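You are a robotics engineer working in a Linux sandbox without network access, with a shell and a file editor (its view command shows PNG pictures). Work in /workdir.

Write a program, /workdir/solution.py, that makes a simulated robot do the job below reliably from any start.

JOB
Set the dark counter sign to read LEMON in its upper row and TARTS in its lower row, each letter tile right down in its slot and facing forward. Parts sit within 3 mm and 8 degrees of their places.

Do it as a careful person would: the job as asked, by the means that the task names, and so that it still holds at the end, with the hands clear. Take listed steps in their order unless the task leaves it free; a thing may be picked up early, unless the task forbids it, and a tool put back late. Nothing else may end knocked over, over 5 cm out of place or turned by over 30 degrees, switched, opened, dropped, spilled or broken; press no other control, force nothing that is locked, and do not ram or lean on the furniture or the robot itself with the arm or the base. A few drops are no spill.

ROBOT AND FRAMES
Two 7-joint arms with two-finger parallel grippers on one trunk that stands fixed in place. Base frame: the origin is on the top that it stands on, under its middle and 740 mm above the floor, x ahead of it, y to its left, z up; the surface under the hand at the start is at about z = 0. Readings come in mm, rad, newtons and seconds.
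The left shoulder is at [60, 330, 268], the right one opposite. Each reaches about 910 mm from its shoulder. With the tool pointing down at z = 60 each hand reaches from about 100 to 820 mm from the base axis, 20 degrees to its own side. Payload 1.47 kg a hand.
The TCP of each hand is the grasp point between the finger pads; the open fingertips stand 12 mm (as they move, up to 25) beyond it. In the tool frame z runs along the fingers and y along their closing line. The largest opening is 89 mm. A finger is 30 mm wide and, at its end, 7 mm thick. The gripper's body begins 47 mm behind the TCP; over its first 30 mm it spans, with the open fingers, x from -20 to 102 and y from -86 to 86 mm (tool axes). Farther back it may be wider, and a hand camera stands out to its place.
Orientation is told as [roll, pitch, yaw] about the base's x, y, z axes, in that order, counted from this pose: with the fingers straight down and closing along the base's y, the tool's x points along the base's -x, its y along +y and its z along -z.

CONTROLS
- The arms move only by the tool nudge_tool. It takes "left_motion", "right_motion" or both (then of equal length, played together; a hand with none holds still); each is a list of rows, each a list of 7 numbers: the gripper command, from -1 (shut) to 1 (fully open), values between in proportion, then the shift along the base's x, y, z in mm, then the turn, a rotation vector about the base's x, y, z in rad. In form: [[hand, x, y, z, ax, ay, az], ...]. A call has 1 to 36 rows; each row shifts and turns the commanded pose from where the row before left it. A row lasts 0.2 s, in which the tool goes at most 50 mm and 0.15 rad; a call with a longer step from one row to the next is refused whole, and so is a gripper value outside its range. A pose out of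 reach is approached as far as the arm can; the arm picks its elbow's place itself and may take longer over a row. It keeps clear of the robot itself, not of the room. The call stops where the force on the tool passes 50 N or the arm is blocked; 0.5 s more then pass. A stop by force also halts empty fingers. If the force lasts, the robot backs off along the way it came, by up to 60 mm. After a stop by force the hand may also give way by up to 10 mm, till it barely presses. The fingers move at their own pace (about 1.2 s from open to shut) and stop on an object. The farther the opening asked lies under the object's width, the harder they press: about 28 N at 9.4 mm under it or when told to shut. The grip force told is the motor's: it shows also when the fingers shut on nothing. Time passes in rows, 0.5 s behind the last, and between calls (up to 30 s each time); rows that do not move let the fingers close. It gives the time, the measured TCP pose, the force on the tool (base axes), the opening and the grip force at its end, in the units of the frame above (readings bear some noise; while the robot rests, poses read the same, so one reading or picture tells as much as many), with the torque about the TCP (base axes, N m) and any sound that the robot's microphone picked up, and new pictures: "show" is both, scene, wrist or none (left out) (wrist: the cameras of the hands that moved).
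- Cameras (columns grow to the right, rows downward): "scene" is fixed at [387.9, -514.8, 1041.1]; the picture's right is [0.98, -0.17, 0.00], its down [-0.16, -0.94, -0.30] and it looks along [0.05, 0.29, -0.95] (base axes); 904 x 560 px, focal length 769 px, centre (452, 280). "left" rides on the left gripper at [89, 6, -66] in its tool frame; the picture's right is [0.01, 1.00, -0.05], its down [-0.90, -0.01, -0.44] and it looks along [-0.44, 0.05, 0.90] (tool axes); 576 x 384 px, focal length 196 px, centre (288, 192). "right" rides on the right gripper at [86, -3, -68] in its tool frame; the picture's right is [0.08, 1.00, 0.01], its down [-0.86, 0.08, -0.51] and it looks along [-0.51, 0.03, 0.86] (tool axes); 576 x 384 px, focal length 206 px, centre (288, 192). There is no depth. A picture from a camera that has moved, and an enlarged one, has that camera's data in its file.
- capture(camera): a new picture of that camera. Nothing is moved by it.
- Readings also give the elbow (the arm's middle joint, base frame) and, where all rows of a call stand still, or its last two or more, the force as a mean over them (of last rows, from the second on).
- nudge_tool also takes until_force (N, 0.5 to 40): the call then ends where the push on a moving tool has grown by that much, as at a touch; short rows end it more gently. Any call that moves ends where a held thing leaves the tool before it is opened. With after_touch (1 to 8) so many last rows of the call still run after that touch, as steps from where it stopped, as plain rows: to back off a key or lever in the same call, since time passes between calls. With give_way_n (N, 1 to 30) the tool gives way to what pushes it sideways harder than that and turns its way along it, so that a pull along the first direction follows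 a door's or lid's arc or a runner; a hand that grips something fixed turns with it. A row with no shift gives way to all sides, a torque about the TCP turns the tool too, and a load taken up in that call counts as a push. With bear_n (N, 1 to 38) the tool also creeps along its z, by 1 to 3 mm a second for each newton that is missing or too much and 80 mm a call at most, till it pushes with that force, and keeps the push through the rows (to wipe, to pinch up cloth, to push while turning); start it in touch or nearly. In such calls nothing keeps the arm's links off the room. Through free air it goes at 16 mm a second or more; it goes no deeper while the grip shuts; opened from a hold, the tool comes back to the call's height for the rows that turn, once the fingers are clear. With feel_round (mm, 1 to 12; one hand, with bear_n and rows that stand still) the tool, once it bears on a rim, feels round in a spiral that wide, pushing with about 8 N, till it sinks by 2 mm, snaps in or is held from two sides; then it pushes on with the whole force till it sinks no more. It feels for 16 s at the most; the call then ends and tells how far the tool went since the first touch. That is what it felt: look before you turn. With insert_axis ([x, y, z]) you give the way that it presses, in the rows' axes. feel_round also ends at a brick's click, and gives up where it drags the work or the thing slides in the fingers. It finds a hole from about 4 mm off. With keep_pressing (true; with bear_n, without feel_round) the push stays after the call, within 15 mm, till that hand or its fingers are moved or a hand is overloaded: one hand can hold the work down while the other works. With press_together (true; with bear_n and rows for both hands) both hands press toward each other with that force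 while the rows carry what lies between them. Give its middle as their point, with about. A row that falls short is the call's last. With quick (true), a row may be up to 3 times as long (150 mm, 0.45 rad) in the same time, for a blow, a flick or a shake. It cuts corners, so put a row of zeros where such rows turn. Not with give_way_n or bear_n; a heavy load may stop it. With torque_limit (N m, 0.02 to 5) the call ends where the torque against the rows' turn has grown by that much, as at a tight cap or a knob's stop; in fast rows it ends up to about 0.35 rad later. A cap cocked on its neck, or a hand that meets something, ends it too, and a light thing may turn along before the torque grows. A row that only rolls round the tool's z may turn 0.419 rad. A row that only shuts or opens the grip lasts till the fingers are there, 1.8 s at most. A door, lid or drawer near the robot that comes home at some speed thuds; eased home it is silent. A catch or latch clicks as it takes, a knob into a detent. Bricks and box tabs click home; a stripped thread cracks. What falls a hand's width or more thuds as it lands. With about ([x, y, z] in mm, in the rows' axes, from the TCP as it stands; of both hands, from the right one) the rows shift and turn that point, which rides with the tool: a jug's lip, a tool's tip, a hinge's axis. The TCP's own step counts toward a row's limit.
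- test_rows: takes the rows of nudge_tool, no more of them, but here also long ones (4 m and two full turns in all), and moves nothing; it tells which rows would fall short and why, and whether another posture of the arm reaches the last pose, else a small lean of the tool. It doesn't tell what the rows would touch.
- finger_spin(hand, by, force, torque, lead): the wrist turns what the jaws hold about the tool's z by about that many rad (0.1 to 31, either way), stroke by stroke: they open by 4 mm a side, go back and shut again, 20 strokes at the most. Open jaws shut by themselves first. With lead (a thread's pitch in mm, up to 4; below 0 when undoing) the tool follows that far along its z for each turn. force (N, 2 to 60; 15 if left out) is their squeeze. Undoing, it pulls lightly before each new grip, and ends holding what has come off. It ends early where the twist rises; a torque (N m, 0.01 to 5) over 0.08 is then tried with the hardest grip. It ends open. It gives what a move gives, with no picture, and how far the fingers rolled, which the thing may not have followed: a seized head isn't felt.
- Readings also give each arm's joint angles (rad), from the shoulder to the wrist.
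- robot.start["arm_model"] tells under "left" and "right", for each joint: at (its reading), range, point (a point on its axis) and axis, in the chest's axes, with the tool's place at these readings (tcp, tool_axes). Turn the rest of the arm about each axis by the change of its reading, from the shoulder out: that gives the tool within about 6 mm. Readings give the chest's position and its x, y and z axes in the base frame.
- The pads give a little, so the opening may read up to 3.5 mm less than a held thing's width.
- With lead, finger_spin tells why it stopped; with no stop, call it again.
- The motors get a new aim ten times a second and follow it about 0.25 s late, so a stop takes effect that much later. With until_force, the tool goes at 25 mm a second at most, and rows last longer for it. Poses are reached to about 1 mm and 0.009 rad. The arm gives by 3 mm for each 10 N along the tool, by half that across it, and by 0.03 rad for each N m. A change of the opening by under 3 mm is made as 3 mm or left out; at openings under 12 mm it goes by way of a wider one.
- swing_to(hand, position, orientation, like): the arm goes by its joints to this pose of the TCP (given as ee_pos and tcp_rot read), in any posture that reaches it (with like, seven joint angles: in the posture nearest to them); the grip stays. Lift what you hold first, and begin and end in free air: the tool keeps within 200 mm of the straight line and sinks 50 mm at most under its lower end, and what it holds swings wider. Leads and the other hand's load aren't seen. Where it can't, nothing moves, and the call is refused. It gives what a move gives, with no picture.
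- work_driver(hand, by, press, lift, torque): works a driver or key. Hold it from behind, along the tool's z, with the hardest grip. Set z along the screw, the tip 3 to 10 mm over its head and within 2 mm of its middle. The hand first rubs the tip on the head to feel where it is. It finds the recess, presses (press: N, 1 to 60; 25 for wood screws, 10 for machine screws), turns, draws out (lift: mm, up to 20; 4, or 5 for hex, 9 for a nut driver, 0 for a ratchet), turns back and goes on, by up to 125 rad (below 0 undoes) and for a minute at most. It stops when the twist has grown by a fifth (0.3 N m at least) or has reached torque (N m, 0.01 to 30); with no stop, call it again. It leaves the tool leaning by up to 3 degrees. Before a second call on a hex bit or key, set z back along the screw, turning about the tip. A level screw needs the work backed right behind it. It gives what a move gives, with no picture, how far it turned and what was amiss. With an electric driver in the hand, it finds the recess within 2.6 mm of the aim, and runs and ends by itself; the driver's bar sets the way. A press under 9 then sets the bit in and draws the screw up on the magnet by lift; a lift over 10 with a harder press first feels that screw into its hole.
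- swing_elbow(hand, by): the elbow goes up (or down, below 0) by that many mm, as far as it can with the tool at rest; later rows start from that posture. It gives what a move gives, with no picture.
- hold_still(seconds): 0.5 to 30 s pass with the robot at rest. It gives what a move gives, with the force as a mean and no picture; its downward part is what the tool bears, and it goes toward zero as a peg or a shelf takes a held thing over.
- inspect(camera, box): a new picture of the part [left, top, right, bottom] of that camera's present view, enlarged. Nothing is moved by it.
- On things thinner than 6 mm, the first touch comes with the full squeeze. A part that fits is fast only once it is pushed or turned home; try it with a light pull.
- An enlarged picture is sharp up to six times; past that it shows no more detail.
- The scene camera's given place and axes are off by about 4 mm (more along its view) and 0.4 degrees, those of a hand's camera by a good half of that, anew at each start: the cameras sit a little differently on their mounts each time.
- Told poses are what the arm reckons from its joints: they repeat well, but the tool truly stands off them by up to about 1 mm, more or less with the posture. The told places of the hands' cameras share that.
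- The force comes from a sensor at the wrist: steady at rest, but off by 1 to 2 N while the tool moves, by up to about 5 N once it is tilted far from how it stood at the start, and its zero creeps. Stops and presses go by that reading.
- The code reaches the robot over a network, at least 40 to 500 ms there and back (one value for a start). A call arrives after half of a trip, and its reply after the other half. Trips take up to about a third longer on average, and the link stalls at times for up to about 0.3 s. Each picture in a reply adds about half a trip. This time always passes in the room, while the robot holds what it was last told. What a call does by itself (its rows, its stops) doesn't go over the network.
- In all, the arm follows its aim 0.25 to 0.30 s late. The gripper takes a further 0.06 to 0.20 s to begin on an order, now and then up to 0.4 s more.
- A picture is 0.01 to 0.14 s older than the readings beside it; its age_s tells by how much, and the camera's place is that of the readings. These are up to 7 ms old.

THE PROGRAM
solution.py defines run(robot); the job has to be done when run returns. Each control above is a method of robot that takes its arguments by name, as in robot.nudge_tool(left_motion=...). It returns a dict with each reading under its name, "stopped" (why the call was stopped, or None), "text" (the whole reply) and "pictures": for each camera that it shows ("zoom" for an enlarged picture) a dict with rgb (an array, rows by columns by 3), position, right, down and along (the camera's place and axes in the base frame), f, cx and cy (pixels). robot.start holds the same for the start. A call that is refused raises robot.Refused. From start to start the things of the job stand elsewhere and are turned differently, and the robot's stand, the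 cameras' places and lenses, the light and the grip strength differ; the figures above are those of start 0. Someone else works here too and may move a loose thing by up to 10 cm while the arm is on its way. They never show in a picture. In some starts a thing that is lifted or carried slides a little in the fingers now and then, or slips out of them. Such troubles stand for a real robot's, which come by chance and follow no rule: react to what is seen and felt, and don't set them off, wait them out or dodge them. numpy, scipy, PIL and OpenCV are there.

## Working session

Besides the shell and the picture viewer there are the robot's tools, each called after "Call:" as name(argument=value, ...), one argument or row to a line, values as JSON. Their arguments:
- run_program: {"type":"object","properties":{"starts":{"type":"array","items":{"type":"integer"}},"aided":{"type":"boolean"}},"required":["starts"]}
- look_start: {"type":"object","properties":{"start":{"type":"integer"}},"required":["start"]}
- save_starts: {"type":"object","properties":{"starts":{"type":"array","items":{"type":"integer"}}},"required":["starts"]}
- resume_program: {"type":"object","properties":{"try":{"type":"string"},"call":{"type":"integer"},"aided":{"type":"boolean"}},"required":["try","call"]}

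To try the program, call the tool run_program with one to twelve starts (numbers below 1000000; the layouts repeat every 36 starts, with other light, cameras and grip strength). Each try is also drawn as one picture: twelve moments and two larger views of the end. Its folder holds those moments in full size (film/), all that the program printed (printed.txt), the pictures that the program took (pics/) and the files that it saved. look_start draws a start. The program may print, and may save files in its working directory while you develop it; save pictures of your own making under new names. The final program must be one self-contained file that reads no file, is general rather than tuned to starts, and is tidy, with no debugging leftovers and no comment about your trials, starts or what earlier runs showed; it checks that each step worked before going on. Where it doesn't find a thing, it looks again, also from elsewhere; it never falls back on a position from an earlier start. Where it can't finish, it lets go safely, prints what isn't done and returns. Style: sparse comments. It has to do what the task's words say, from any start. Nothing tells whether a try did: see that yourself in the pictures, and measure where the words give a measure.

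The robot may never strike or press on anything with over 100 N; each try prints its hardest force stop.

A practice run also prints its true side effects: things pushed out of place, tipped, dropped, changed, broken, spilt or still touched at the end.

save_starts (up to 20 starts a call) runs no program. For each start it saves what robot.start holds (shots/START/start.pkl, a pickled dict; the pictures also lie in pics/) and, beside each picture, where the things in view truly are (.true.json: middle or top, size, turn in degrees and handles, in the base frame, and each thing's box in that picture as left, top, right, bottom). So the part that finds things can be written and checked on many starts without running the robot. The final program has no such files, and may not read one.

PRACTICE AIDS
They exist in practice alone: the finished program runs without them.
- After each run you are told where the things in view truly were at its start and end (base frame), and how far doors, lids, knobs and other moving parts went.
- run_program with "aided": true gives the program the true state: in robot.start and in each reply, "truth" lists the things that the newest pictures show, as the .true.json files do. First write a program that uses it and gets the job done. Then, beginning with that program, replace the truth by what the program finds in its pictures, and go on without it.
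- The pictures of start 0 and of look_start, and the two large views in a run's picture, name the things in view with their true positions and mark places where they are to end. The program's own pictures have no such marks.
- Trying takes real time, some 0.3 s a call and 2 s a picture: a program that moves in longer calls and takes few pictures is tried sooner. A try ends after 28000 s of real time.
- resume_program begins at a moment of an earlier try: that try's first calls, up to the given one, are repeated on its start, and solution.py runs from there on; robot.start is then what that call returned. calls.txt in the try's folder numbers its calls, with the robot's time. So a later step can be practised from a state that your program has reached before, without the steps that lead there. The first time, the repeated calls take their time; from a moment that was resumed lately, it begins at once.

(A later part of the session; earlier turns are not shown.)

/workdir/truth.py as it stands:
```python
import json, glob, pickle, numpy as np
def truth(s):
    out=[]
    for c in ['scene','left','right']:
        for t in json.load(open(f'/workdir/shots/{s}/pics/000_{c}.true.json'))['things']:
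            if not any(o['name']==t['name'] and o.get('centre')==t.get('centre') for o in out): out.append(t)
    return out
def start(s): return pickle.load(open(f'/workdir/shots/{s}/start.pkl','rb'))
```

```bash
cd /workdir && cat lib.py t_calls.py summ.sh; sh summ.sh runs/024_start11
```

```text
import glob
for _f in sorted(glob.glob('/workdir/src/*.py')): exec(compile(open(_f).read(),_f,'exec'))
np.set_printoptions(precision=2,suppress=True,linewidth=170)
from truth import *
def loadlog(d):
    L=pickle.load(open(d+'/log.pkl','rb'))
    for _,_,o in L:
        if isinstance(o,dict):
            for p in o['pictures'].values(): p['rgb']=cv2.imdecode(p['rgb'],1)
    return L
_vi=View.__init__
def _vinit(s,c,p,*a): s.rgb=p['rgb']; _vi(s,c,p,*a)
View.__init__=_vinit
class Refused(Exception): pass
class Fake:
    Refused=Refused
    def __init__(s,st): s.start=st
def logviews(d,scene=None):
    scene=scene or Scene(); L=loadlog(d); rig=Rig(Fake(L[0][2]),scene); V=[]
    for i,(n,k,o) in enumerate(L):
        if not isinstance(o,dict): continue
        if 'left_ee_pos' in o: rig.now=o
        for c,p in o['pictures'].items():
            v=rig.view(k['camera'] if c=='zoom' else c,p,c=='zoom'); v.i=i; v.zoom=c=='zoom'; v.width=rig.width(v.camera.name) if v.camera.name!='scene' else 0; v.truth=o.get('truth'); V.append(v)
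        if i==0 and scene.counter is None: scene.counter=Counter(V)
    return rig,V,L
def tilemont(ims,cols,out='view/a.png'):
    ims=list(ims)
    while len(ims)%cols: ims.append(0*ims[0])
    cv2.imwrite(out,np.vstack([np.hstack(ims[i:i+cols]) for i in range(0,len(ims),cols)])[...,::-1])
def drawout(os,k=1):
    im=cv2.resize(os[0].view.rgb,None,fx=k,fy=k,interpolation=cv2.INTER_CUBIC)
    P=lambda p:tuple(np.rint(((p+.5)*k-.5)*16).astype(int))
    for o in os:
        a=o.view.project(o._placed(o.points-o.extents*.6)); b=o.view.project(o._placed(o.points+o.extents*.6))
        good=(o.weights>.1)&(abs(o.misses())<.2+2.5*o.spread()) if o.found is not None else np.ones(len(a),bool)
        for p,q,g in zip(a,b,good): cv2.line(im,P(p),P(q),(0,80,255) if g else (255,0,0),1,cv2.LINE_AA,4)
    return im
def logtruth(L):
    T=[]
    for _,_,o in L:
        for t in (o.get('truth') or []) if isinstance(o,dict) else []:
            if 'centre' in t and not any(u['name']==t['name'] and norm(np.subtract(u['centre'],t['centre']))<5 for u in T): T.append(t)
    return T
def matim(v):
    return (v._layers/255@np.array([(0,90,0),(255,255,255),(230,160,40),(150,30,30)])+(1-v.clear[...,None]/255)*(v.rgb*.5+(0,0,120))).clip(0,255).astype('u1')
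def restore(d):
    S=pickle.load(open(d+'/scene.pkl','rb')); sc=Scene(); sc.counter=Counter.__new__(Counter); vars(sc.counter).update(S['counter'])
    rig,V,L=logviews(d,sc); sc.level,sc.scale,sc.measured=S['level'],S['scale'],True
    for h in HANDS: rig.cameras[h].error=S['errors'][h]
    for h,g in S['grey'].items(): rig.cameras[h].to_grey=g
    first=min(v.i for v in V if v.zoom); sc.views=[v for v in V if v.i<first and v.camera.name!='scene']
    return sc,rig,V,L,S
def crops(views,p,r=70,n=6,size=250):
    p=np.array([p],float); vs=[v for v in views if v.within(v.project(p))[0]]; vs.sort(key=lambda v:-v.worth(p+grid((-20,0,20),(-20,0,20),[0])).mean()); a=[];b=[]
    for v in vs[:n]:
        k=size/(2*r*v.f/((p[0]-v.eye)@v.pose[:3,2])); c=v.project(p)[0]; M=np.array([[k,0,size/2-k*c[0]],[0,k,size/2-k*c[1]]])
        a.append(cv2.warpAffine(v.rgb,M,(size,size))); b.append(cv2.warpAffine(matim(v),M,(size,size)))
    pad=[np.zeros((size,size,3),'u1')]*(n-len(a)); return a+pad+b+pad
def full(d):
    sc,rig,V,L,S=restore(d)
    sc.sign,*sc.blocks=[Rack(sc.scale,4 if k else 5) for k in range(len(S['racks']))]
    for r,p in zip(sc.racks(),S['racks']): r.pose=p
    sc.card=Card(); sc.card.pose,sc.card.scale=S['card']
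    for P,l,seat in S['tiles']:
        t=Tile(P,sc.scale,seat and Seat(sc.racks()[seat[0]],*seat[1:])); t.letter=l; sc.tiles.append(t)
        if t.seat: t.reseat()
    return sc,rig,V,L,S
_logs={}
def at(d,i,L=None):
    """scene, rig and the view of call i, as the program had them then"""
    if d not in _logs: _logs.clear(); _logs[d]=loadlog(d),pickle.load(open(d+'/states.pkl','rb'))
    L,SS=_logs[d]; S=SS[min(k for k in SS if k>=i)]; i=min(i,len(L)-1)
    st=Setter.__new__(Setter); sc=st.scene=Scene(); sc.counter=Counter.__new__(Counter); vars(sc.counter).update(S['counter'])
    rig=st.rig=Rig(Fake(L[0][2]),sc); sc.level,sc.scale,sc.measured,sc.clutter=S['level'],S['scale'],True,S['clutter']
    st.scout=Scout.__new__(Scout); vars(st.scout).update(rig=rig,scene=sc,known=[],alarms=[]); st.planner=Planner(rig,sc)
    for h in HANDS: rig.cameras[h].error=S['errors'][h]; rig.held[h]=None if S['held'][h] is None else Tile(S['held'][h],sc.scale)
    for h,g in S['grey'].items(): rig.cameras[h].to_grey=g
    if S['racks']:
        sc.sign,*sc.blocks=[Rack(sc.scale,4 if k else 5) for k in range(len(S['racks']))]
        for r,p in zip(sc.racks(),S['racks']): r.pose=p
    if S['card']: sc.card=Card(); sc.card.pose,sc.card.scale=S['card']
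    for P,l,seat in S['tiles']:
        t=Tile(P,sc.scale,seat and Seat(sc.racks()[seat[0]],*seat[1:])); t.letter=l; sc.tiles.append(t)
    def now(j): return next(o for n,k,o in L[j::-1] if isinstance(o,dict) and 'left_ee_pos' in o)
    def view(j):
        n,k,o=L[j]; rig.now=now(j); v=rig.view(k['camera'],[*o['pictures'].values()][0],n=='inspect'); v.truth=o.get('truth'); v.i=j; rig.now=now(i); return v
    for h in HANDS:
        js=[j for j in range(i+1) if L[j][0]=='capture' and L[j][1]['camera']==h]
        if js: view(js[-1])
        for j in [j for j in range(i+1) if L[j][0]=='inspect' and L[j][1]['camera']==h][:6:2]: view(j)
    rig.now=now(i); st.view=view; st.L=L
    return st,sc,rig,(view(i) if L[i][0] in('capture','inspect') else None)
def survey_at(d,i):
    """scene with the wide views of the survey that ended at call i"""
    import re
    st,sc,rig,v=at(d,i+1); L=st.L
    t=[int(m) for m in re.findall(r'\[(\d+)\] Trying',open(d+'/out.txt').read()) if int(m)<i]
    sc.tiles,sc.blocks,sc.sign,sc.card=[],[],None,None
    sc.views=[]
    if not t:
        rig.now=L[0][2]; sc.views=[rig.view(h,L[0][2]['pictures'][h]) for h in HANDS]
    sc.views+=[st.view(j) for j in range(max(t,default=0)+1,i+1) if L[j][0]=='capture']
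    return st,sc,rig
def yaw(T): return np.degrees(np.arctan2(T[1,0],T[0,0]))
def calib_at(d):
    import re
    i=int(re.search(r'\[(\d+)\] calibrated',open(d+'/out.txt').read())[1]); st,sc,rig,v=at(d,i); L=st.L; views,fingers=[],[]
    for j in range(i+1):
        if L[j][0]=='inspect':
            v=st.view(j)
            if L[j-1][0]=='nudge_tool': fingers.append(Fingers(v,float(np.clip(L[j-1][2][v.camera.name+'_width'],0,89))))
            else: views.append(v)
    t=[t for t in logtruth(L[:100]) if t['name']=='counter sign'][0]
    return st,sc,rig,views,fingers,t
from lib import *
import sys
L=pickle.load(open(sys.argv[1]+'/log.pkl','rb'))
for r in sys.argv[2:]:
    a,b=map(int,r.split('-'))
    for i in range(a,min(b+1,len(L))):
        n,k,o=L[i]; h=k.get('hand') or k.get('camera') or ('left' if 'left_motion' in k else 'right')
        if not isinstance(o,dict): print(i,n,h,'REFUSED',o[:60]); continue
        if n in('inspect','capture'):
            p=next(np.array(x[2][h+'_ee_pos']) for x in L[i::-1] if isinstance(x[2],dict) and 'left_ee_pos' in x[2])
            print(i,n,h,[(t['name'][:8],t['centre'],t['yaw'],t.get('tilt')) for t in o.get('truth') or [] if 'centre' in t and norm(np.array(t['centre'])[:2]-p[:2])<(120 if 'counter' in t['name'] else 30)]); continue
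        m=np.array(k.get(h+'_motion',[[0]*7]))
        print(i,n[:5],h,m[:,1:4].sum(0).round(1),o[h+'_ee_pos'],o[h+'_contact_force'],o[h+'_width'],o['time_s'],(o['stopped'] or '')[24:70])
for d in "$@"; do echo "== $d"; grep -E "touch|push|feel|sits|press|Trying|proof|carry|Trace" $d/out.txt | sed -E 's/ +/ /g; s/(touch|push|feel) \[ ?[^ ]+ [^ ]+ ([^] ]+) ?\].*/\1 \2/' | cut -c1-70 | awk '/carry/{printf "\n%s", $1 $3; next} {$1=""; printf "%s", $0}' | sed 's/Trying again:/!/g'; echo; done
== runs/024_start11

[95]A touch 8.7 push 4.9 press -0.8
[145]M ! a swing ended early: stopped (right hand): the hel ! the tile has left the fingers
[222]None
[242]None
[263]None
[282]None
[301]None
[320]None
[339]None
[360]None
[379]T touch 8.3 push -0.2 sits 3.76 0.2 2.3
[412]R touch 13.2 push 7.1 press -1.1
[458]T touch 8.2 push 4.4 press -0.7
[508]S touch 8.4 push 4.2 press -1.1
[560]O touch 7.8 push 6.5 feel 2.3 sits 3.89 2.8 2.3 press -0.7
[617]L touch 9.4 push 1. sits 3.64 1.2 0.6
[652]E touch 8.7 push 0.3 sits 3.74 0.8 0.6
[684]N touch 7.6 push 4.7 press -0.9 ! no tile is found for M ! no tile is found for M ! no tile is found for M ! no tile is found for M ! no tile is found for M ! no tile is found for M ! no tile is found for M ! no tile is found for M
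[1243]None ! the fingers did not close squarely on the tile ! no tile is found for M
```

```bash
cd /workdir && cat src/i_plan.py; grep -n "carry None" runs/024_start11/out.txt; export OMP_NUM_THREADS=1 OPENBLAS_NUM_THREADS=1; python3 t_calls.py runs/024_start11 215-265
```

```text
# ---------------------------------------------------------------- choosing grasps

PLAY = 10.0  # how much wider than the tile the fingers open
LIFT = 18.0  # takes the tang out of its slot
STANDOFF = 3.0

# The tool's pose in the tile's frame, and the tile's width between the fingers.
Grasp = namedtuple("Grasp", "pose span")
# The tool's way from a grasp up to free air: the shifts at its bends, and the joints along it.
Lane = namedtuple("Lane", "bends joints cost")
# Where a tile is to go; seat is None on the open counter.
Goal = namedtuple("Goal", "pose seat cost")
Move = namedtuple("Move", "hand grasp lane goal cost")


def grasp_families(tile, cornered):
    """For each way of setting the fingers on the tile: (span, tool poses, their costs).

    A cornered tile may be taken by its very end, and off centre so that the closing fingers draw it out.
    """
    pad, families, upright = grid(np.arange(-14, 15, 2), [0], -np.arange(1, 36, 2)), [], tile.pose[2, 2] > 0.999
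    asides = np.arange(-25, 26, 5) if cornered else (0, 9) if upright else (-15, -8, 0, 9, 15)
    places = grid(asides, np.arange(-14, 6.1, 1.0), (-3, 0, 3) if cornered and not tile.seat else [0])
    ways = [(Y, Z, Z, TILE_HALF, 0.0), (X, Z, Z, TILE_HALF, 0.3)] + [(Z, Y, X, TANG_HALF, 1.0)] * (not upright)
    for (axis, up, aside, half, cost), sign, tilt in itertools.product(ways, (1, -1), np.radians(range(-165, 181, 15))):
        span, along = TILE_SPANS @ axis * tile.scale, turn(tilt * axis) @ -up
        tips = frame(places @ [aside, along, axis], np.c_[np.cross(sign * axis, along), sign * axis, along])
        covered = 4.0 * np.all(np.abs(apply(tips, pad)) < half * tile.scale, -1).sum(1)
        firm = covered > (25 if axis[2] else 50)
        costs = cost + 1.5 * ramp(covered, 650, 50) + ramp(covered, 130, 50) + 0.3 * abs(tilt * up[2]) + 0.01 * norm(places)
        tools = shifted(tips, -tip_reach(span) * along - axis * Z * TANG_HALF * tile.scale)
        families.append((span, tools[firm], (costs + 0.1 * np.abs(places[:, 2]))[firm]))
    return families


def pressing_poses(scale):
    """Poses of the shut hand with its lowest edge just over the middle of a tile's top, the upright ones first."""
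    for tilt, axis, sign in itertools.product(np.radians((0, -20, 20, -40, 40, -60, 60)), (Y, X), (1, -1)):
        along = turn(tilt * axis) @ -Z
        axes = np.c_[np.cross(sign * axis, along), sign * axis, along]
        lowest = (np.clip(-100 * axes[2, 0], -15, 15), 0, tip_reach(0))
        yield frame((TILE_HALF[2] * scale + STANDOFF) * Z - axes @ lowest, axes)


def along_bends(bends, step):
    ends = np.vstack([0 * Z, bends])
    return np.vstack([np.linspace(a, b, 2 + int(norm(b - a) / step))[1:] for a, b in zip(ends, ends[1:])])


class Planner:
    def __init__(self, rig, scene):
        self.rig, self.scene = rig, scene

    def finger_room(self, tools, widths, solids):
        """Least gap between the fingers, at these openings, and the solids or the counter."""
        balls = np.vstack([finger_balls(width) for width in widths])
        centres = apply(tools, balls[:, :3])
        return (np.minimum(distance_to(solids, centres), centres[..., 2] - self.scene.level) - balls[:, 3]).min(-1)

    def around(self, tile, pose):
        return [s for s in self.scene.obstacles(tile) + self.rig.body if distance_to([s], pose[:3, 3] + 50 * Z) < 149]

    def hand_costs(self, tools, span, solids, margin=1.6):
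        """What speaks against the hand standing at each of these poses; infinite where it cannot."""
        lean = np.arccos(np.clip(-tools[0, 2, 2], -1, 1))
        if lean > 1.35:
            return np.full(len(tools), np.inf)
        room = self.finger_room(tools, (span, span + PLAY), solids)
        return np.where(room > margin, lean ** 2 + 0.4 * ramp(room, 4, margin), np.inf)

    def ways_out(self, tile, pose, grasp):
        """Bends of the ways up from a grasp on which neither the fingers nor the tile meet anything."""
        work, there, solids = pose @ grasp.pose, tile.placed(pose), self.around(tile, pose)
        load = apply(pose, tile.edges[:, :3] * tile.scale)
        allowed = np.minimum(distance_to(solids, load), 2) - 0.1
        lowest = min(load[:, 2].min(), apply(work, self.rig.palm["left"][:, :3])[:, 2].min() - 25)
        back = -work[:3, 2]
        away = unit((work[:3, 3] - min((s[0][:3, 3] for s in self.rig.body), key=lambda p: norm(p - work[:3, 3]))) * (1, 1, 0))
        ways = [(LIFT, Z), (LIFT, back), (60, back), (LIFT, unit(Z + 0.5 * away)), (60, unit(Z + away))]
        ways += [(1.0, back)] * bool(pose[2, 2] < 0.99)
        for extra, (lift, way) in itertools.product((0, 70), ways):
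            height = max(TRAVEL_FLOOR + 18 + extra - lowest, lift + 20)
            bends = np.array([lift * Z, lift * Z + way * (height - lift) / max(way[2], 0.5)])
            shifts = along_bends(bends, 6)
            if (np.all(distance_to(solids, load + shifts[:, None]) > allowed)
                    and self.finger_room(shifted(work, shifts), [grasp.span], solids).min() > 1
                    and self.finger_room(shifted(work, shifts), [grasp.span + PLAY], solids + there.solids()).min() > 1):
                yield bends

    def lane(self, hand, tile, pose, grasp):
        """The best way for this arm to come to the grasp of a tile at that pose, or None."""
        rig, arm, work = self.rig, self.rig.arms[hand], pose @ grasp.pose
        solids, best = self.scene.obstacles(tile), None
        postures = arm.postures(work, (0, -0.35, 0.35, -0.8, 0.8))[1]
        if len(postures):
            postures = postures[rig.work_room(hand, postures, solids) > 0]
        for rank, bends in enumerate(self.ways_out(tile, pose, grasp) if len(postures) else ()):
            tools = shifted(work, np.vstack([0 * Z, along_bends(bends, 20)]))
            q, possible = rig.trace(hand, postures, np.broadcast_to(tools, (len(postures), *tools.shape)))
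            room = rig.work_room(hand, q.reshape(-1, 7), solids).reshape(q.shape[:2]).min(1)
            top = rig.travel_room(hand, q[:, -1])
            costs = (0.05 * rank + 0.6 * ramp(room, 12, 0) + 1.5 * ramp(top, 0, -10) + ramp(arm.slack(q).min(1), 0.25, 0.05)
                     + ramp(np.abs(np.diff(q, axis=1)).max((1, 2)), 0.15, 0.5) + 0.08 * rig.travel_cost(hand, q[:, -1]))
            costs[~possible | (room < 0) | (top < -10)] = np.inf
            k = costs.argmin()
            if costs[k] < (best.cost if best else np.inf):
                best = Lane(bends, q[k], costs[k])
                if top[k] > 0:
                    break
        return best

    def transfer(self, tile, goals, cornered=False):
        """The best single move of the tile to one of the goals, or None; grasps that failed on it count less."""
        solids, options = self.around(tile, tile.pose), []
        families = [(span, poses, costs + self.hand_costs(tile.pose @ poses, span, solids, 0.5 if cornered else 1.6))
                    for span, poses, costs in grasp_families(tile, cornered)]
        families = [(span, poses[keep], costs[keep]) for span, poses, costs in families if (keep := costs < np.inf).any()]
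        for goal in goals:
            solids = self.around(tile, goal.pose)
            for span, poses, costs in families:
                costs = costs + self.hand_costs(goal.pose @ poses, span, solids)
                options.append((goal.cost + costs.min(), Grasp(poses[costs.argmin()], span), goal))
        best, picks = Move(None, None, None, None, np.inf), {}
        for (cost, grasp, goal), hand in itertools.product(sorted(options, key=lambda o: o[0]), HANDS):
            cost += sum(0.2 + 0.6 * (angle_between(grasp.pose, tried.pose) < 0.4) for by, tried in tile.tries if by == hand)
            key = hand, grasp.pose.tobytes()
            if cost + 0.8 < best.cost:
                pick = picks[key] = picks[key] if key in picks else self.lane(hand, tile, tile.pose, grasp)
                place = pick and cost + pick.cost + 0.4 < best.cost and self.lane(hand, tile, goal.pose, grasp)
                if place and cost + pick.cost + place.cost < best.cost:
                    best = Move(hand, grasp, pick, goal, cost + pick.cost + place.cost)
        return best if best.hand else None

    def delivery(self, hand, goals):
        """The best (goal, lane) for the tile in this hand, or None."""
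        tile = self.rig.held[hand]
        grasp, best, least = Grasp(inverse(tile.pose), tile.span(Y)), None, np.inf
        poses = [shifted(goal.pose, (0 if goal.seat else 1.5) * Z) for goal in goals]
        costs = [goal.cost + self.hand_costs((pose @ grasp.pose)[None], grasp.span, self.around(tile, pose), 1)[0]
                 for goal, pose in zip(goals, poses)]
        for k in np.argsort(costs):
            lane = costs[k] + 0.4 < least and self.lane(hand, tile, poses[k], grasp)
            if lane and costs[k] + lane.cost < least:
                best, least = (goals[k], lane), costs[k] + lane.cost
        return best

    def pressing(self, tile):
        """A move that brings shut fingers over the tile, or None."""
        for pose, hand in itertools.product(pressing_poses(tile.scale), HANDS):
            grasp = Grasp(pose, 0.0)
            failed = any(by == hand and np.allclose(tried.pose, pose) for by, tried in tile.tries)
            if not failed and (lane := self.lane(hand, tile, tile.pose, grasp)):
                return Move(hand, grasp, lane, None, lane.cost)
        return None

    def resting_places(self, tile, rests):
        """Goals on open parts of the counter that both arms reach well."""
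        scene, shoulders = self.scene, np.array([arm.shoulder * (1, 1, 0) for arm in self.rig.arms.values()])
        spots = grid(np.arange(-200, 700, 25), np.arange(-600, 601, 25), [scene.level])
        low = distance_to(scene.obstacles(tile), spots + 10 * Z)
        tall = np.minimum(distance_to(scene.tall_solids() + self.rig.body, spots + 95 * Z), scene.counter.inset(spots))
        spans = norm(spots[:, None] - shoulders)
        costs = (1.5 * ramp(low, 120, 50) + 1.5 * ramp(tall, 150, 70) + 3 * ramp(spans.max(1), 520, 750)
                 + ramp(spans.min(1), 320, 200) + 4 * ramp(spots[:, 0], 120, 0) + 0.1 * self.rig.random.random(len(spots)))
        costs[(low < 50) | (tall < 70)] = np.inf
        goals = []
        while len(goals) < 32 * len(rests) and costs.min() < np.inf:
            spot = spots[costs.argmin()]
            goals += [Goal(frame(spot + height * tile.scale * Z, turn(yaw * Z) @ axes), None, costs.min())
                      for yaw in np.arange(8) * np.pi / 4 for axes, height in rests]
            costs[norm(spots - spot) < 110] = np.inf
        return goals
41:[222] carry None [221.  66.  -1.] right 3.4 [ 0.  -1.   0.3] [ 275. -150.   -1.] 428.7
48:[242] carry None [ 275. -149.   -1.] right 2.8 [ 0. -1. -0.] [ 275. -150.   -1.] 475.2
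56:[263] carry None [ 275. -149.   -1.] right 3.3 [ 0. -1. -0.] [ 275. -150.   -1.] 525.6
63:[282] carry None [ 275. -150.   -1.] right 2.7 [ 0. -1. -0.] [ 275. -150.   -1.] 577.1
70:[301] carry None [ 275. -149.   -1.] right 2.7 [ 0. -1. -0.] [ 275. -150.   -1.] 626.6
77:[320] carry None [ 275. -149.   -1.] right 2.7 [ 0. -1. -0.] [ 275. -150.   -1.] 674.7
84:[339] carry None [ 275. -149.   -1.] right 2.7 [ 0. -1. -0.] [ 275. -150.   -1.] 721.7
92:[360] carry None [ 276. -148.   -1.] right 2.7 [ 0. -1. -0.] [ 275. -150.   -1.] 771.4
346:[1243] carry None [354. -46.  65.] left 1.3 [ 0.  0. -1.] [325. 175.  24.] 2517.3
215 swing right [0 0 0] [102.6, 164.4, 264.1] [0.3, -0.3, -0.1] 0.0 402.9 
216 capture right [('letter c', [103.0, 159.0, 59.0], -24.0, 0)]
217 swing right [0 0 0] [87.3, 170.8, 265.9] [0.3, 0.5, -0.2] 0.0 405.8 
218 capture right [('letter c', [103.0, 159.0, 59.0], -24.0, 0)]
219 swing right [0 0 0] [65.6, -89.6, 272.7] [-0.1, 0.9, 0.7] 0.0 408.6 
220 capture right []
221 swing right [0 0 0] [94.6, 81.3, 245.8] [0.5, 0.4, -0.4] 0.0 428.7 
222 inspect right []
223 swing right [0 0 0] [225.6, 60.2, 170.1] [0.3, -0.1, 0.1] 0.0 434.4 
224 nudge right [0. 0. 0.] [225.3, 60.3, 170.2] [0.2, -0.1, -0.2] 44.4 436.1 
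225 inspect right [('letter m', [225.0, 61.0, -1.0], -138.0, 90)]
226 nudge right [   0.     0.6 -129.8] [225.0, 61.2, 41.3] [0.6, 0.1, 0.0] 44.4 443.0 
227 inspect right [('letter m', [225.0, 61.0, -1.0], -138.0, 90)]
228 nudge right [  0.4  -0.1 -16. ] [225.6, 61.5, 25.3] [1.0, -0.1, -0.1] 44.4 445.1 
229 nudge right [0. 0. 0.] [225.9, 61.4, 25.5] [0.8, -0.1, 0.1] 34.0 446.7 
230 nudge right [  0.    0.  145.8] [225.2, 60.8, 171.3] [0.6, -0.2, 0.1] 34.0 449.5 
231 swing right [0 0 0] [279.3, -155.1, 241.3] [0.8, -0.1, -0.4] 34.0 451.4 
232 inspect right [('letter m', [278.0, -154.0, 214.0], -135.0, 90)]
233 inspect right [('letter m', [278.0, -154.0, 214.0], -135.0, 90)]
234 nudge right [   0.     0.  -174.9] [279.0, -154.4, 64.7] [0.8, -0.2, -0.4] 34.0 461.1 
235 nudge right [  0.    0.  -14.9] [279.5, -153.8, 49.5] [0.5, 0.0, -0.5] 34.0 462.4 
236 inspect right [('letter m', [278.0, -154.0, 23.0], -135.0, 90)]
237 nudge right [  0.   0. -10.] [279.3, -154.2, 39.2] [0.6, 0.0, -0.2] 34.0 465.7 
238 nudge right [  0.   0. -18.] [279.4, -154.2, 25.5] [0.9, 0.1, 0.0] 34.0 468.9  hand): the force on the tool changed by as mu
239 nudge right [0. 0. 0.] [279.4, -154.3, 25.4] [0.7, 0.2, -0.4] 44.0 470.3 
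240 nudge right [ 0.  0. 10.] [279.5, -154.5, 35.5] [0.5, -0.2, -0.4] 44.0 471.7 
241 nudge right [ -0.    0.  204.1] [279.4, -154.9, 239.3] [0.7, -0.1, -0.4] 44.0 475.2 
242 inspect right [('letter m', [278.0, -154.0, -1.0], -135.0, 90)]
243 swing right [0 0 0] [275.0, -148.8, 168.8] [-0.1, 0.0, 0.3] 44.0 483.0 
244 inspect right [('letter m', [278.0, -154.0, -1.0], -135.0, 90)]
245 nudge right [  -0.3   -0.  -130.7] [274.4, -149.4, 38.7] [-0.1, 0.3, 0.3] 44.0 489.9 
246 inspect right [('letter m', [278.0, -154.0, -1.0], -135.0, 90)]
247 nudge right [ -0.2  -0.  -15.1] [274.4, -149.2, 23.5] [0.1, 0.1, 0.2] 44.0 492.0 
248 nudge right [0. 0. 0.] [274.4, -149.2, 23.7] [0.3, 0.0, 0.3] 34.4 493.4 
249 nudge right [  0.    0.  145.8] [274.2, -149.7, 169.4] [0.3, 0.0, -0.2] 34.0 496.2 
250 swing right [0 0 0] [274.6, -149.8, 240.0] [0.1, 0.0, -0.1] 34.0 498.3 
251 inspect right [('letter m', [274.0, -156.0, 212.0], 180.0, 88)]
252 swing right [0 0 0] [274.5, -149.4, 241.9] [-0.1, 0.1, -0.1] 34.0 501.1 
253 inspect right [('letter m', [274.0, -156.0, 215.0], 180.0, 89)]
254 inspect right [('letter m', [274.0, -156.0, 215.0], 180.0, 89)]
255 nudge right [   0.     0.  -174.9] [275.1, -149.5, 65.7] [0.0, 0.1, 0.0] 34.0 511.3 
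256 nudge right [  0.    0.  -14.9] [275.2, -148.9, 51.0] [-0.1, 0.0, -0.1] 34.0 512.7 
257 inspect right [('letter m', [275.0, -155.0, 24.0], 180.0, 89)]
258 nudge right [  0.   0. -10.] [275.0, -149.0, 40.8] [-0.3, 0.4, 0.4] 34.0 516.1 
259 nudge right [  0.   0. -18.] [274.9, -148.9, 26.3] [-0.2, 0.1, 0.9] 34.0 519.1  hand): the force on the tool changed by as mu
260 nudge right [0. 0. 0.] [274.9, -149.0, 26.2] [-0.3, 0.2, 0.3] 44.0 520.5 
261 nudge right [ 0.  0. 10.] [274.6, -149.1, 36.1] [-0.1, 0.0, 0.3] 44.0 522.0 
262 nudge right [  0.4  -0.1 204.4] [275.2, -149.2, 240.4] [0.1, 0.5, 0.2] 44.0 525.6 
263 inspect right [('letter m', [275.0, -155.0, -1.0], 180.0, 90)]
264 swing right [0 0 0] [274.5, -148.9, 168.2] [-0.1, 0.2, 0.2] 44.0 538.5 
265 inspect right [('letter m', [275.0, -155.0, -1.0], 180.0, 90)]
```

```bash
cd /workdir && cat src/e_things.py
```

```text
# ---------------------------------------------------------------- the things on the counter

FLIP = frame(axes=turn(np.pi * Z))
# Turn and height of a tile's middle as it stands, lies on a face, lies on a side and stands on its head.
RESTS = ((np.eye(3), TILE_FOOT), (turn(-np.pi / 2 * X), TILE_HALF[1]), (turn(np.pi / 2 * Y), TILE_HALF[0]),
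         (turn(np.pi * Y), TILE_HALF[2]))


def probes(points, counter=0.0, pale=0.0, wood=0.0, dark=0.0):
    """Points of a thing, with what each material seen there says for it."""
    return np.c_[points, np.tile([counter, pale, wood, dark], (len(points), 1)) / len(points)]


def ring(x, y, z):
    return np.vstack([grid(np.linspace(-x, x, 12), (-y, y), [z]), grid((-x, x), np.linspace(-y, y, 10), [z])])


class Tile:
    """Frame: the middle of the pale body, x to the reader's right, y to the back, z up from the tang."""
    edges = tile_edges()

    def __init__(self, pose, scale, seat=None):
        self.pose, self.scale, self.seat = pose, scale, seat
        self.letter, self.back_known = None, False
        self.views, self.looks = [], 0
        self.tries, self.relays, self.attempts, self.proud = [], 0, 0, False

    def solids(self):
        half, tang = TILE_HALF * self.scale, TANG_HALF * self.scale
        return [box(self.pose, -half, half), box(self.pose @ frame(-Z * (half[2] + tang[2])), -tang, tang)]

    def bounds(self, margin):
        half = TILE_HALF * self.scale + margin
        return corners(box(self.pose, -half - 2 * TANG_HALF[2] * Z, half))

    def lies_level(self):
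        return np.abs(self.pose[2, :3]).max() > 0.9999

    def freedom(self):
        return freedom(self, SLIDING if self.lies_level() else (5, 5, 5, 0.2, 0.2, 0.2))

    def face(self, side, across, up, standoff=0.0):
        """Points on the front (side -1) or the back (side 1), row by row as a reader sees them."""
        spots = grid(up, across)
        points = np.c_[-side * spots[:, 1], np.full(len(spots), side * (TILE_HALF[1] + standoff)), spots[:, 0]]
        return apply(self.pose, self.scale * points)

    def span(self, way):
        return self.scale * TILE_SPANS[np.abs(way @ self.pose[:3, :3]).argmax()]

    def reseat(self):
        place = self.seat.pose
        self.pose = place if place[:3, 0] @ self.pose[:3, 0] > 0 else place @ FLIP

    def in_sign(self):
        return bool(self.seat) and self.seat.rack.columns == len(WORDS[0])

    def placed(self, pose):
        return Tile(pose, self.scale)

    def offset(self, pose):
        """How far a corner would move at most if the tile went to that pose."""
        return norm(self.placed(pose).bounds(0) - self.bounds(0)).max()

    def same_place(self, pose):
        turned = min(angle_between(self.pose, pose), angle_between(self.pose @ FLIP, pose))
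        return norm(self.pose[:3, 3] - pose[:3, 3]) < 4 and turned < 0.2


class Rack:
    """The sign or a letter block. Frame: the middle of its foot, x to the reader's right, y to the back."""

    def __init__(self, scale, columns):
        self.pose, self.scale, self.columns = frame(), scale, columns
        self.edges = rack_edges(columns)
        self.end = columns * SLOT_PITCH / 2 + RACK_END

    def solids(self):
        (_, high), (_, low) = ROW_PLACES
        return [box(self.pose, *self.scale * np.array([(-self.end, front, 0), (self.end, RACK_HALF_DEPTH, top)]))
                for front, top in ((-RACK_HALF_DEPTH, low), (RACK_STEP, high))]

    def bounds(self, margin):
        return np.vstack([corners((T, half + margin, 0)) for T, half, _ in self.solids()])

    def seats(self):
        return [Seat(self, row, column) for row in range(2) for column in range(self.columns)]

    def variants(self, rough):
        return [(rough, self.scale), (rough @ FLIP, self.scale)]

    def probes(self):
        across = np.linspace(8 - self.end, self.end - 8, 12)
        tops = np.vstack([grid(across, (-41, -8, 4), [23]), grid(across, (16, 41), [53])])
        colour = dict(dark=1, wood=-0.3) if self.columns == len(WORDS[0]) else dict(wood=1, dark=-0.1)
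        return np.vstack([probes(tops, counter=-1, pale=0.3, **colour),
                          probes(ring(self.end + 12, RACK_HALF_DEPTH + 9, 11), counter=0.4)])


class Seat(namedtuple("Seat", "rack row column")):
    @property
    def pose(self):
        """Of a tile that sits right down in this slot and faces forward."""
        y, z = ROW_PLACES[self.row]
        x = (self.column - (self.rack.columns - 1) / 2) * SLOT_PITCH
        return self.rack.pose @ frame(self.rack.scale * np.array([x, y, z + TILE_FOOT - SLOT_DEPTH]))


class Card:
    """The printed card: a board with two dark bars that leans back over a flat foot."""
    BOARD = frame((0, -75.7, 5.8), turn(-np.pi / 6 * X))
    PRINT = ((150.7, 0, 211.3), (128, 13, 44), (128, 98.5, 116))

    def __init__(self):
        self.pose, self.scale, rows = frame(), 1.0, []
        front = -self.BOARD[:3, 1]
        for x, low, high in self.PRINT:
            points = apply(self.BOARD, [(-x, 0, low), (x, 0, low), (x, 0, high), (-x, 0, high)])
            rows += [e for k in range(4) for e in edge(points[k - 1], points[k], front, front, piece=15)]
        foot = grid((-150.7, 150.7), (-73.5, 73.5), [4.5])[[0, 1, 3, 2]]
        self.edges = np.array(rows + [e for a, b in zip(foot, foot[1:]) for e in edge(a, b, Z, Z, piece=15)])

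    def solids(self):
        board = self.pose @ frame(self.scale * self.BOARD[:3, 3], self.BOARD[:3, :3])
        parts = ((board, (-150, 0, 0), (150, 4, 212)), (self.pose, (-150, -73, -5), (150, 73, 4)),
                 (board, (-105, 0, 0), (105, 128, 203)))
        return [box(T, *self.scale * np.array([low, high])) for T, low, high in parts]

    def variants(self, rough):
        return [(rough @ frame(x * X), scale) for x, scale in grid((-16, 0, 16), (0.94, 1.0, 1.06))]

    def probes(self):
        across = np.linspace(-112, 112, 9)
        bars, paper = (apply(self.BOARD, grid(across, [0], heights)) for heights in ((20, 36, 107), (55, 90, 130, 180)))
        return np.vstack([probes(bars, counter=-0.3, wood=0.5, dark=0.5), probes(paper, counter=-0.5, pale=0.5),
                          probes(grid(np.linspace(-130, 130, 9), (-60, 0, 60), [4]), counter=-1),
                          probes(ring(170, 90, 11), counter=0.4)])


# The tiles' typeface: 32 rows of 24 one-millimetre bits. The last four keep look-alikes from passing.
GLYPHS = {
    "L": "01e00003f00003f00003f00003f00003f00003f00003f00003f00003f00003f00003f00003f00003f00003f00003f000"
         "03f00003f00003f00003f00003f00003f00003f00003f00003f00003f00003ffc003ffc003ffc003ffc003ffc0007800",
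    "E": "01ff8003ffc003ffc003ffc003ffc003ffc003f00003f00003f00003f00003f00003f00003f80003ffc003ffc003ffc0"
         "03ffc003ffc003f00003f00003f00003f00003f00003f00003f00003f80003ffc003ffc003ffe003ffc003ffc0007ac0",
    "M": "600000ff83ffff83ffffc3ffffc3ffffc3ffffc3ffffc3ffffc7ffffc7ffffc7ffffe7fffbe7fffbe7bff9e7bff9e79f"
         "f9ef9ff9efbff9ffbff9ff3ff8ff3ff8ff3ff8ff3ff8ff3ff8ff3ff8ff3ff8fe3ff87e3ff87e3ff87e3ff87e3f000002",
    "O": "00000000ff0001ff8003ffc007ffe007ffe007e7e007e7e007e7e00fe7e00fe7e00fe7e00fe7e00fe7e00fe7e00fe7e0"
         "0fe7e00fe7e00fe7e00fe7e007e7e007e7e007c7e007e7e007e7e007e7e007ffe007ffe003ffc001ff8000ff00000000",
    "N": "0300000fe3f00fe3f00fe3f00fe3f00ff3f00ff3f00ff3f00ff3f00ff3f00ffbf00ffff00ffff00ffff00ffff00ffff0"
         "0fffe00ffff00fffe00fffe00fdfe00fcfe00fcff00fcff00fcfe00fcfe00fc7f00fc7e00fc7e00fc7f00fc7e0038180",
    "T": "00000007ffe007ffe007ffe007ffe007ffe000ff00007e00007e00007e00007e00007e00007e00007e00007e00007e00"
         "007e00007e00007e00007e00007e00007e00007e00007e00007e00007e00007e00007e00007e00007e00007e00000c00",
    "A": "00850001ff8001ff8003ffc003ffc003ffc003ffc003ffc003ffc003efc003e7c003e7c003e7c003e7e007e7e007e7e0"
         "07e7e007e7e007e7e007e7e007e7e007e7e007ffe007ffe00ffff00ffff00fe7f00fc3f00fc3f00fc3f00fc3f0038000",
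    "R": "07fc0007ff800fffc00fffe00fffe00fffe00fe7e00fe7f00fe3f00fe3f00fe7f00fe7e00fffe00fffe00fffc00fff80"
         "0fffc00fefe00fe7e00fe7e00fe7e00fe7e00fe7e00fe7e00fe7e00fe7e00fe7e00fe7e00fe7e00fe7e007e7e003c040",
    "S": "00000000ff0001ff8003ffc007ffc007ffe007e7e007c7e007e7e007e00007f00007f80003fc0003fe0001ff0000ff80"
         "007fc0003fc0001fe0000fe007c7e007e7e007e7e007e7e007e7e007e7e007ffe007ffe003ffc001ff8000ff00000000",
    "C": "00000000ff0001ff8003ffc007ffe007ffe007e7e007e7e007c7e007c7e007c7e007e7e007e3e007e00007e00007e000"
         "07e00007e00007e3e007e7e007e7e007e7e007e7e007e7e007e7e007e7e007ffe007ffe003ffc001ffc000ff00000000",
    "H": "07c1a00fc7f00fc7f00fc7f00fc7f00fc7f00fc7f00fc7f00fc7f00fc7f00fc7f00fe7f00ffff00ffff00ffff00ffff0"
         "0ffff00fe7f00fc7f00fc7f00fc7f00fc7f00fc7f00fc7f00fc7f00fc7f00fc7f00fc7f00fc7f00fc7f00fc3f0000000",
    "P": "00fc0007ff8007ffc007ffc007ffe00fffe007efe00fe7e00fe7e00fe7f007e7e007e7e007e7e007efe007ffe007ffe0"
         "07ffc007ff8007ff0007e00007e00007e00007e00007e00007e00007e00007e00007e00007e00007e00007c00007c000",
    "U": "00000007c3e00fc3e00fc3e007c3e007c3e007c3e007c3e007c3e007c3e007c3e007c3e007c3e007c3e007c3e007c3e0"
         "07c3e007c3e007c3e007c3e007c3e007c3e007c3e007c3e007e7e007e7e007ffe007ffe003ffc001ff8000ff00001800",
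}


def face_ink(view, tile, side):
    """How dark each square millimetre of the tile's face is against the rest of it."""
    points = tile.face(side, np.arange(-13.75, 14, 0.5), np.arange(17.75, -18, -0.5))
    light = np.exp(sample(view.colours, view.project(points))[:, 2]).reshape(36, 2, 28, 2).mean((1, 3))
    return 1 - light / np.percentile(light, 85, axis=1, keepdims=True)


def read_face(view, tile, side):
    """The letter on this face, "" if it is blank, or None if that is unclear."""
    ink = face_ink(view, tile, side)
    if np.mean(ink[4:-4, 6:-6] > 0.25) < 0.02:
        return ""
    return letter_of(ink)


def letter_of(ink):
    ink = np.pad(cv2.GaussianBlur(ink.astype(np.float32), (0, 0), 0.5), 2)
    misfits = []
    for letter, bits in GLYPHS.items():
        glyph = np.unpackbits(np.frombuffer(bytes.fromhex(bits), np.uint8)).reshape(32, 24).astype(np.float32)
        likeness = max(cv2.matchTemplate(ink, ndimage.gaussian_filter(glyph, blur, mode="constant"),
                                         cv2.TM_CCOEFF_NORMED).max() for blur in (0.7, 1.2))
        misfits.append((1 - likeness, letter))
    (best, letter), (second, _) = sorted(misfits)[:2]
    DEBUG.append((best, second))
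    return letter if best < 0.15 and second > 1.6 * best else None


class Section:
    """What a picture says of the plane between the fingers, in which a held tile can shift and turn.

    Points of that plane are complex numbers x + iz in the tool's frame.
    """
    STEP, REACH = 0.3, 56.0

    def __init__(self, view, tool, tile, solids):
        self.tile, self.middle = tile, self.flat(tile.pose[:3, 3])
        eye, half = apply(inverse(tool), [view.eye])[0], tile.span(Y) / 2
        self.eye = self.flat(eye)
        self.ahead, self.down = self.middle - self.eye, np.exp(1j * np.angle(self.flat(-tool[2, :3])))
        steps = np.arange(-self.REACH, self.REACH, self.STEP)
        spots = self.eye + self.ahead * np.exp((steps[::5, None] + 1j * steps) / abs(self.ahead))
        points = apply(tool, np.stack([spots.real, 0 * spots.real, spots.imag], -1))

        def planes(*ys):
            return np.array([points + y * tool[:3, 1] for y in ys])

        def seen(*ys):
            return view.contrasts(view.project(planes(*ys))).mean(0)

        strips = np.outer((-1, 1), np.linspace(0.3, 4.5, 7) if half < 10 else np.linspace(half - 4, half - 1.3, 7))
        colours = ndimage.gaussian_filter1d([seen(*ys) for ys in strips], 1.0, axis=2, order=1)
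        sharp = norm(colours - ndimage.median_filter(colours, (1, 1, 13, 1))).min(0)
        self.creases, self.rims = self.crests(norm(colours).min(0), 0.002, 0.05), self.crests(sharp, 0.006, 0.06)
        self.marks = ndimage.maximum_filter1d(ramp(sharp, 0.008, 0.04), 7)
        self.marks += view.materials(planes(*strips[:, 3]))[..., COUNTER].mean(0)
        ys = np.arange(-1.35, 1.4, 0.15)
        slopes = [np.array([seen(s * half + y) for y in ys]) for s in (-1, 1)]
        slopes = np.array([ndimage.uniform_filter1d(norm(c[2:] - c[:-2]), 5) for c in slopes])
        self.flanks = ((slopes / (slopes.max(1, keepdims=True) + 0.005)) ** 2).mean(0)[4:-4].max(0)
        covered = hidden(view.eye, points, [s for s in solids if distance_to([s], tool[:3, 3]) < 100], 1.0)
        self.flanks[covered | (spots.real < 18) & (spots.imag < tip_reach(2 * half) + 2)] = 0.6
        self.rims[covered], self.creases[covered], self.marks[covered] = 0.8, 0.5, 0

    @staticmethod
    def crests(slopes, faint, strong):
        top = ndimage.maximum_filter1d(slopes, 7)
        return np.sqrt(ramp(top, faint, strong)) * slopes / (top + 1e-6)

    @staticmethod
    def flat(point):
        return point[..., 0] + 1j * point[..., 2]

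    def at(self, image, points):
        place = (np.log((points - self.eye) / self.ahead) * abs(self.ahead) + self.REACH * (1 + 1j)) / self.STEP
        return sample(image.astype(np.float32), np.stack([place.imag, place.real / 5], -1))

    def rate(self, shifts, angles):
        """How well the tile's three corners in sight, and the two sides between them, show after these slides."""
        arms = self.flat((self.tile.pose[:3, :3] * (TILE_HALF - 0.15 * TILE_ROUNDING) * self.tile.scale).T)
        arms = np.exp(1j * angles)[:, None] * arms[np.abs(arms) > 2]
        middle = (self.middle + shifts)[:, None]
        arms = arms * np.sign(((self.eye - middle) / arms).real)
        near = middle + arms.sum(1, keepdims=True)
        ends = near - 2 * arms * (((self.eye - near) / arms[:, ::-1]).real > 0)
        lengths = abs(self.ahead) * np.abs(np.angle((ends - self.eye) / (near - self.eye))) + 1e-6
        inset = np.minimum(2.5 / lengths, 0.5)
        sides = near[..., None] + (ends - near)[..., None] * np.linspace(inset, 1 - inset, 16, axis=-1)
        crease = np.where(lengths.min(1) > 3, self.at(self.creases, near[:, 0]), 0.6)
        flanks = np.average(self.at(self.flanks, sides).mean(2), axis=1, weights=lengths)
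        marks = np.sum(self.at(self.marks, sides).max(2) * (inset < 0.5), 1)
        return self.at(self.rims, ends).sum(1) + 0.7 * crease + 2 * flanks - 0.8 * marks

    def find_held(self):
        """The best rating and the tile's pose that has it; small and downward slides are the likelier."""
        across, along, angles = grid(np.arange(-22, 22.1, 0.55), np.arange(-22, 22.1, 2.2), np.arange(-0.6, 0.61, 0.04)).T
        shifts, random = (along + 1j * across) * self.ahead / abs(self.ahead), np.random.default_rng(0)
        for size in (0.6, 0.3, 0.15, 0):
            ratings = self.rate(shifts, angles)
            sizes = np.abs(shifts) ** 2 - 0.7 * np.maximum((shifts / self.down).real, 0) ** 2 + (40 * angles) ** 2
            best = np.argsort(0.14 * np.log1p(sizes) - ratings)[:60]
            steps = size * random.normal(size=(3, 50, 60)) * (np.arange(50) > 0)[:, None]
            shifts, angles = (shifts[best] + steps[0] + 1j * steps[1]).ravel(), (angles[best] + steps[2] / 30).ravel()
        pose = self.tile.pose
        return ratings[best[0]], frame(pose[:3, 3] + shifts[0].real * X + shifts[0].imag * Z, turn(-angles[0] * Y) @ pose[:3, :3])

    def find_seated(self):
        """The best rating of a tile whose tang is in a slot, with its height and its lean there."""
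        aside, heights, angles = grid((-0.4, 0, 0.4), np.arange(-1.5, 13, 0.25), np.arange(-0.2, 0.201, 0.01)).T
        ratings = self.rate(-self.down * (heights + 1j * (aside + 24 * angles)), angles)
        best = np.argmax(ratings - 0.05 * np.log1p(heights ** 2 + (30 * angles) ** 2))
        return ratings[best], heights[best], angles[best]
```

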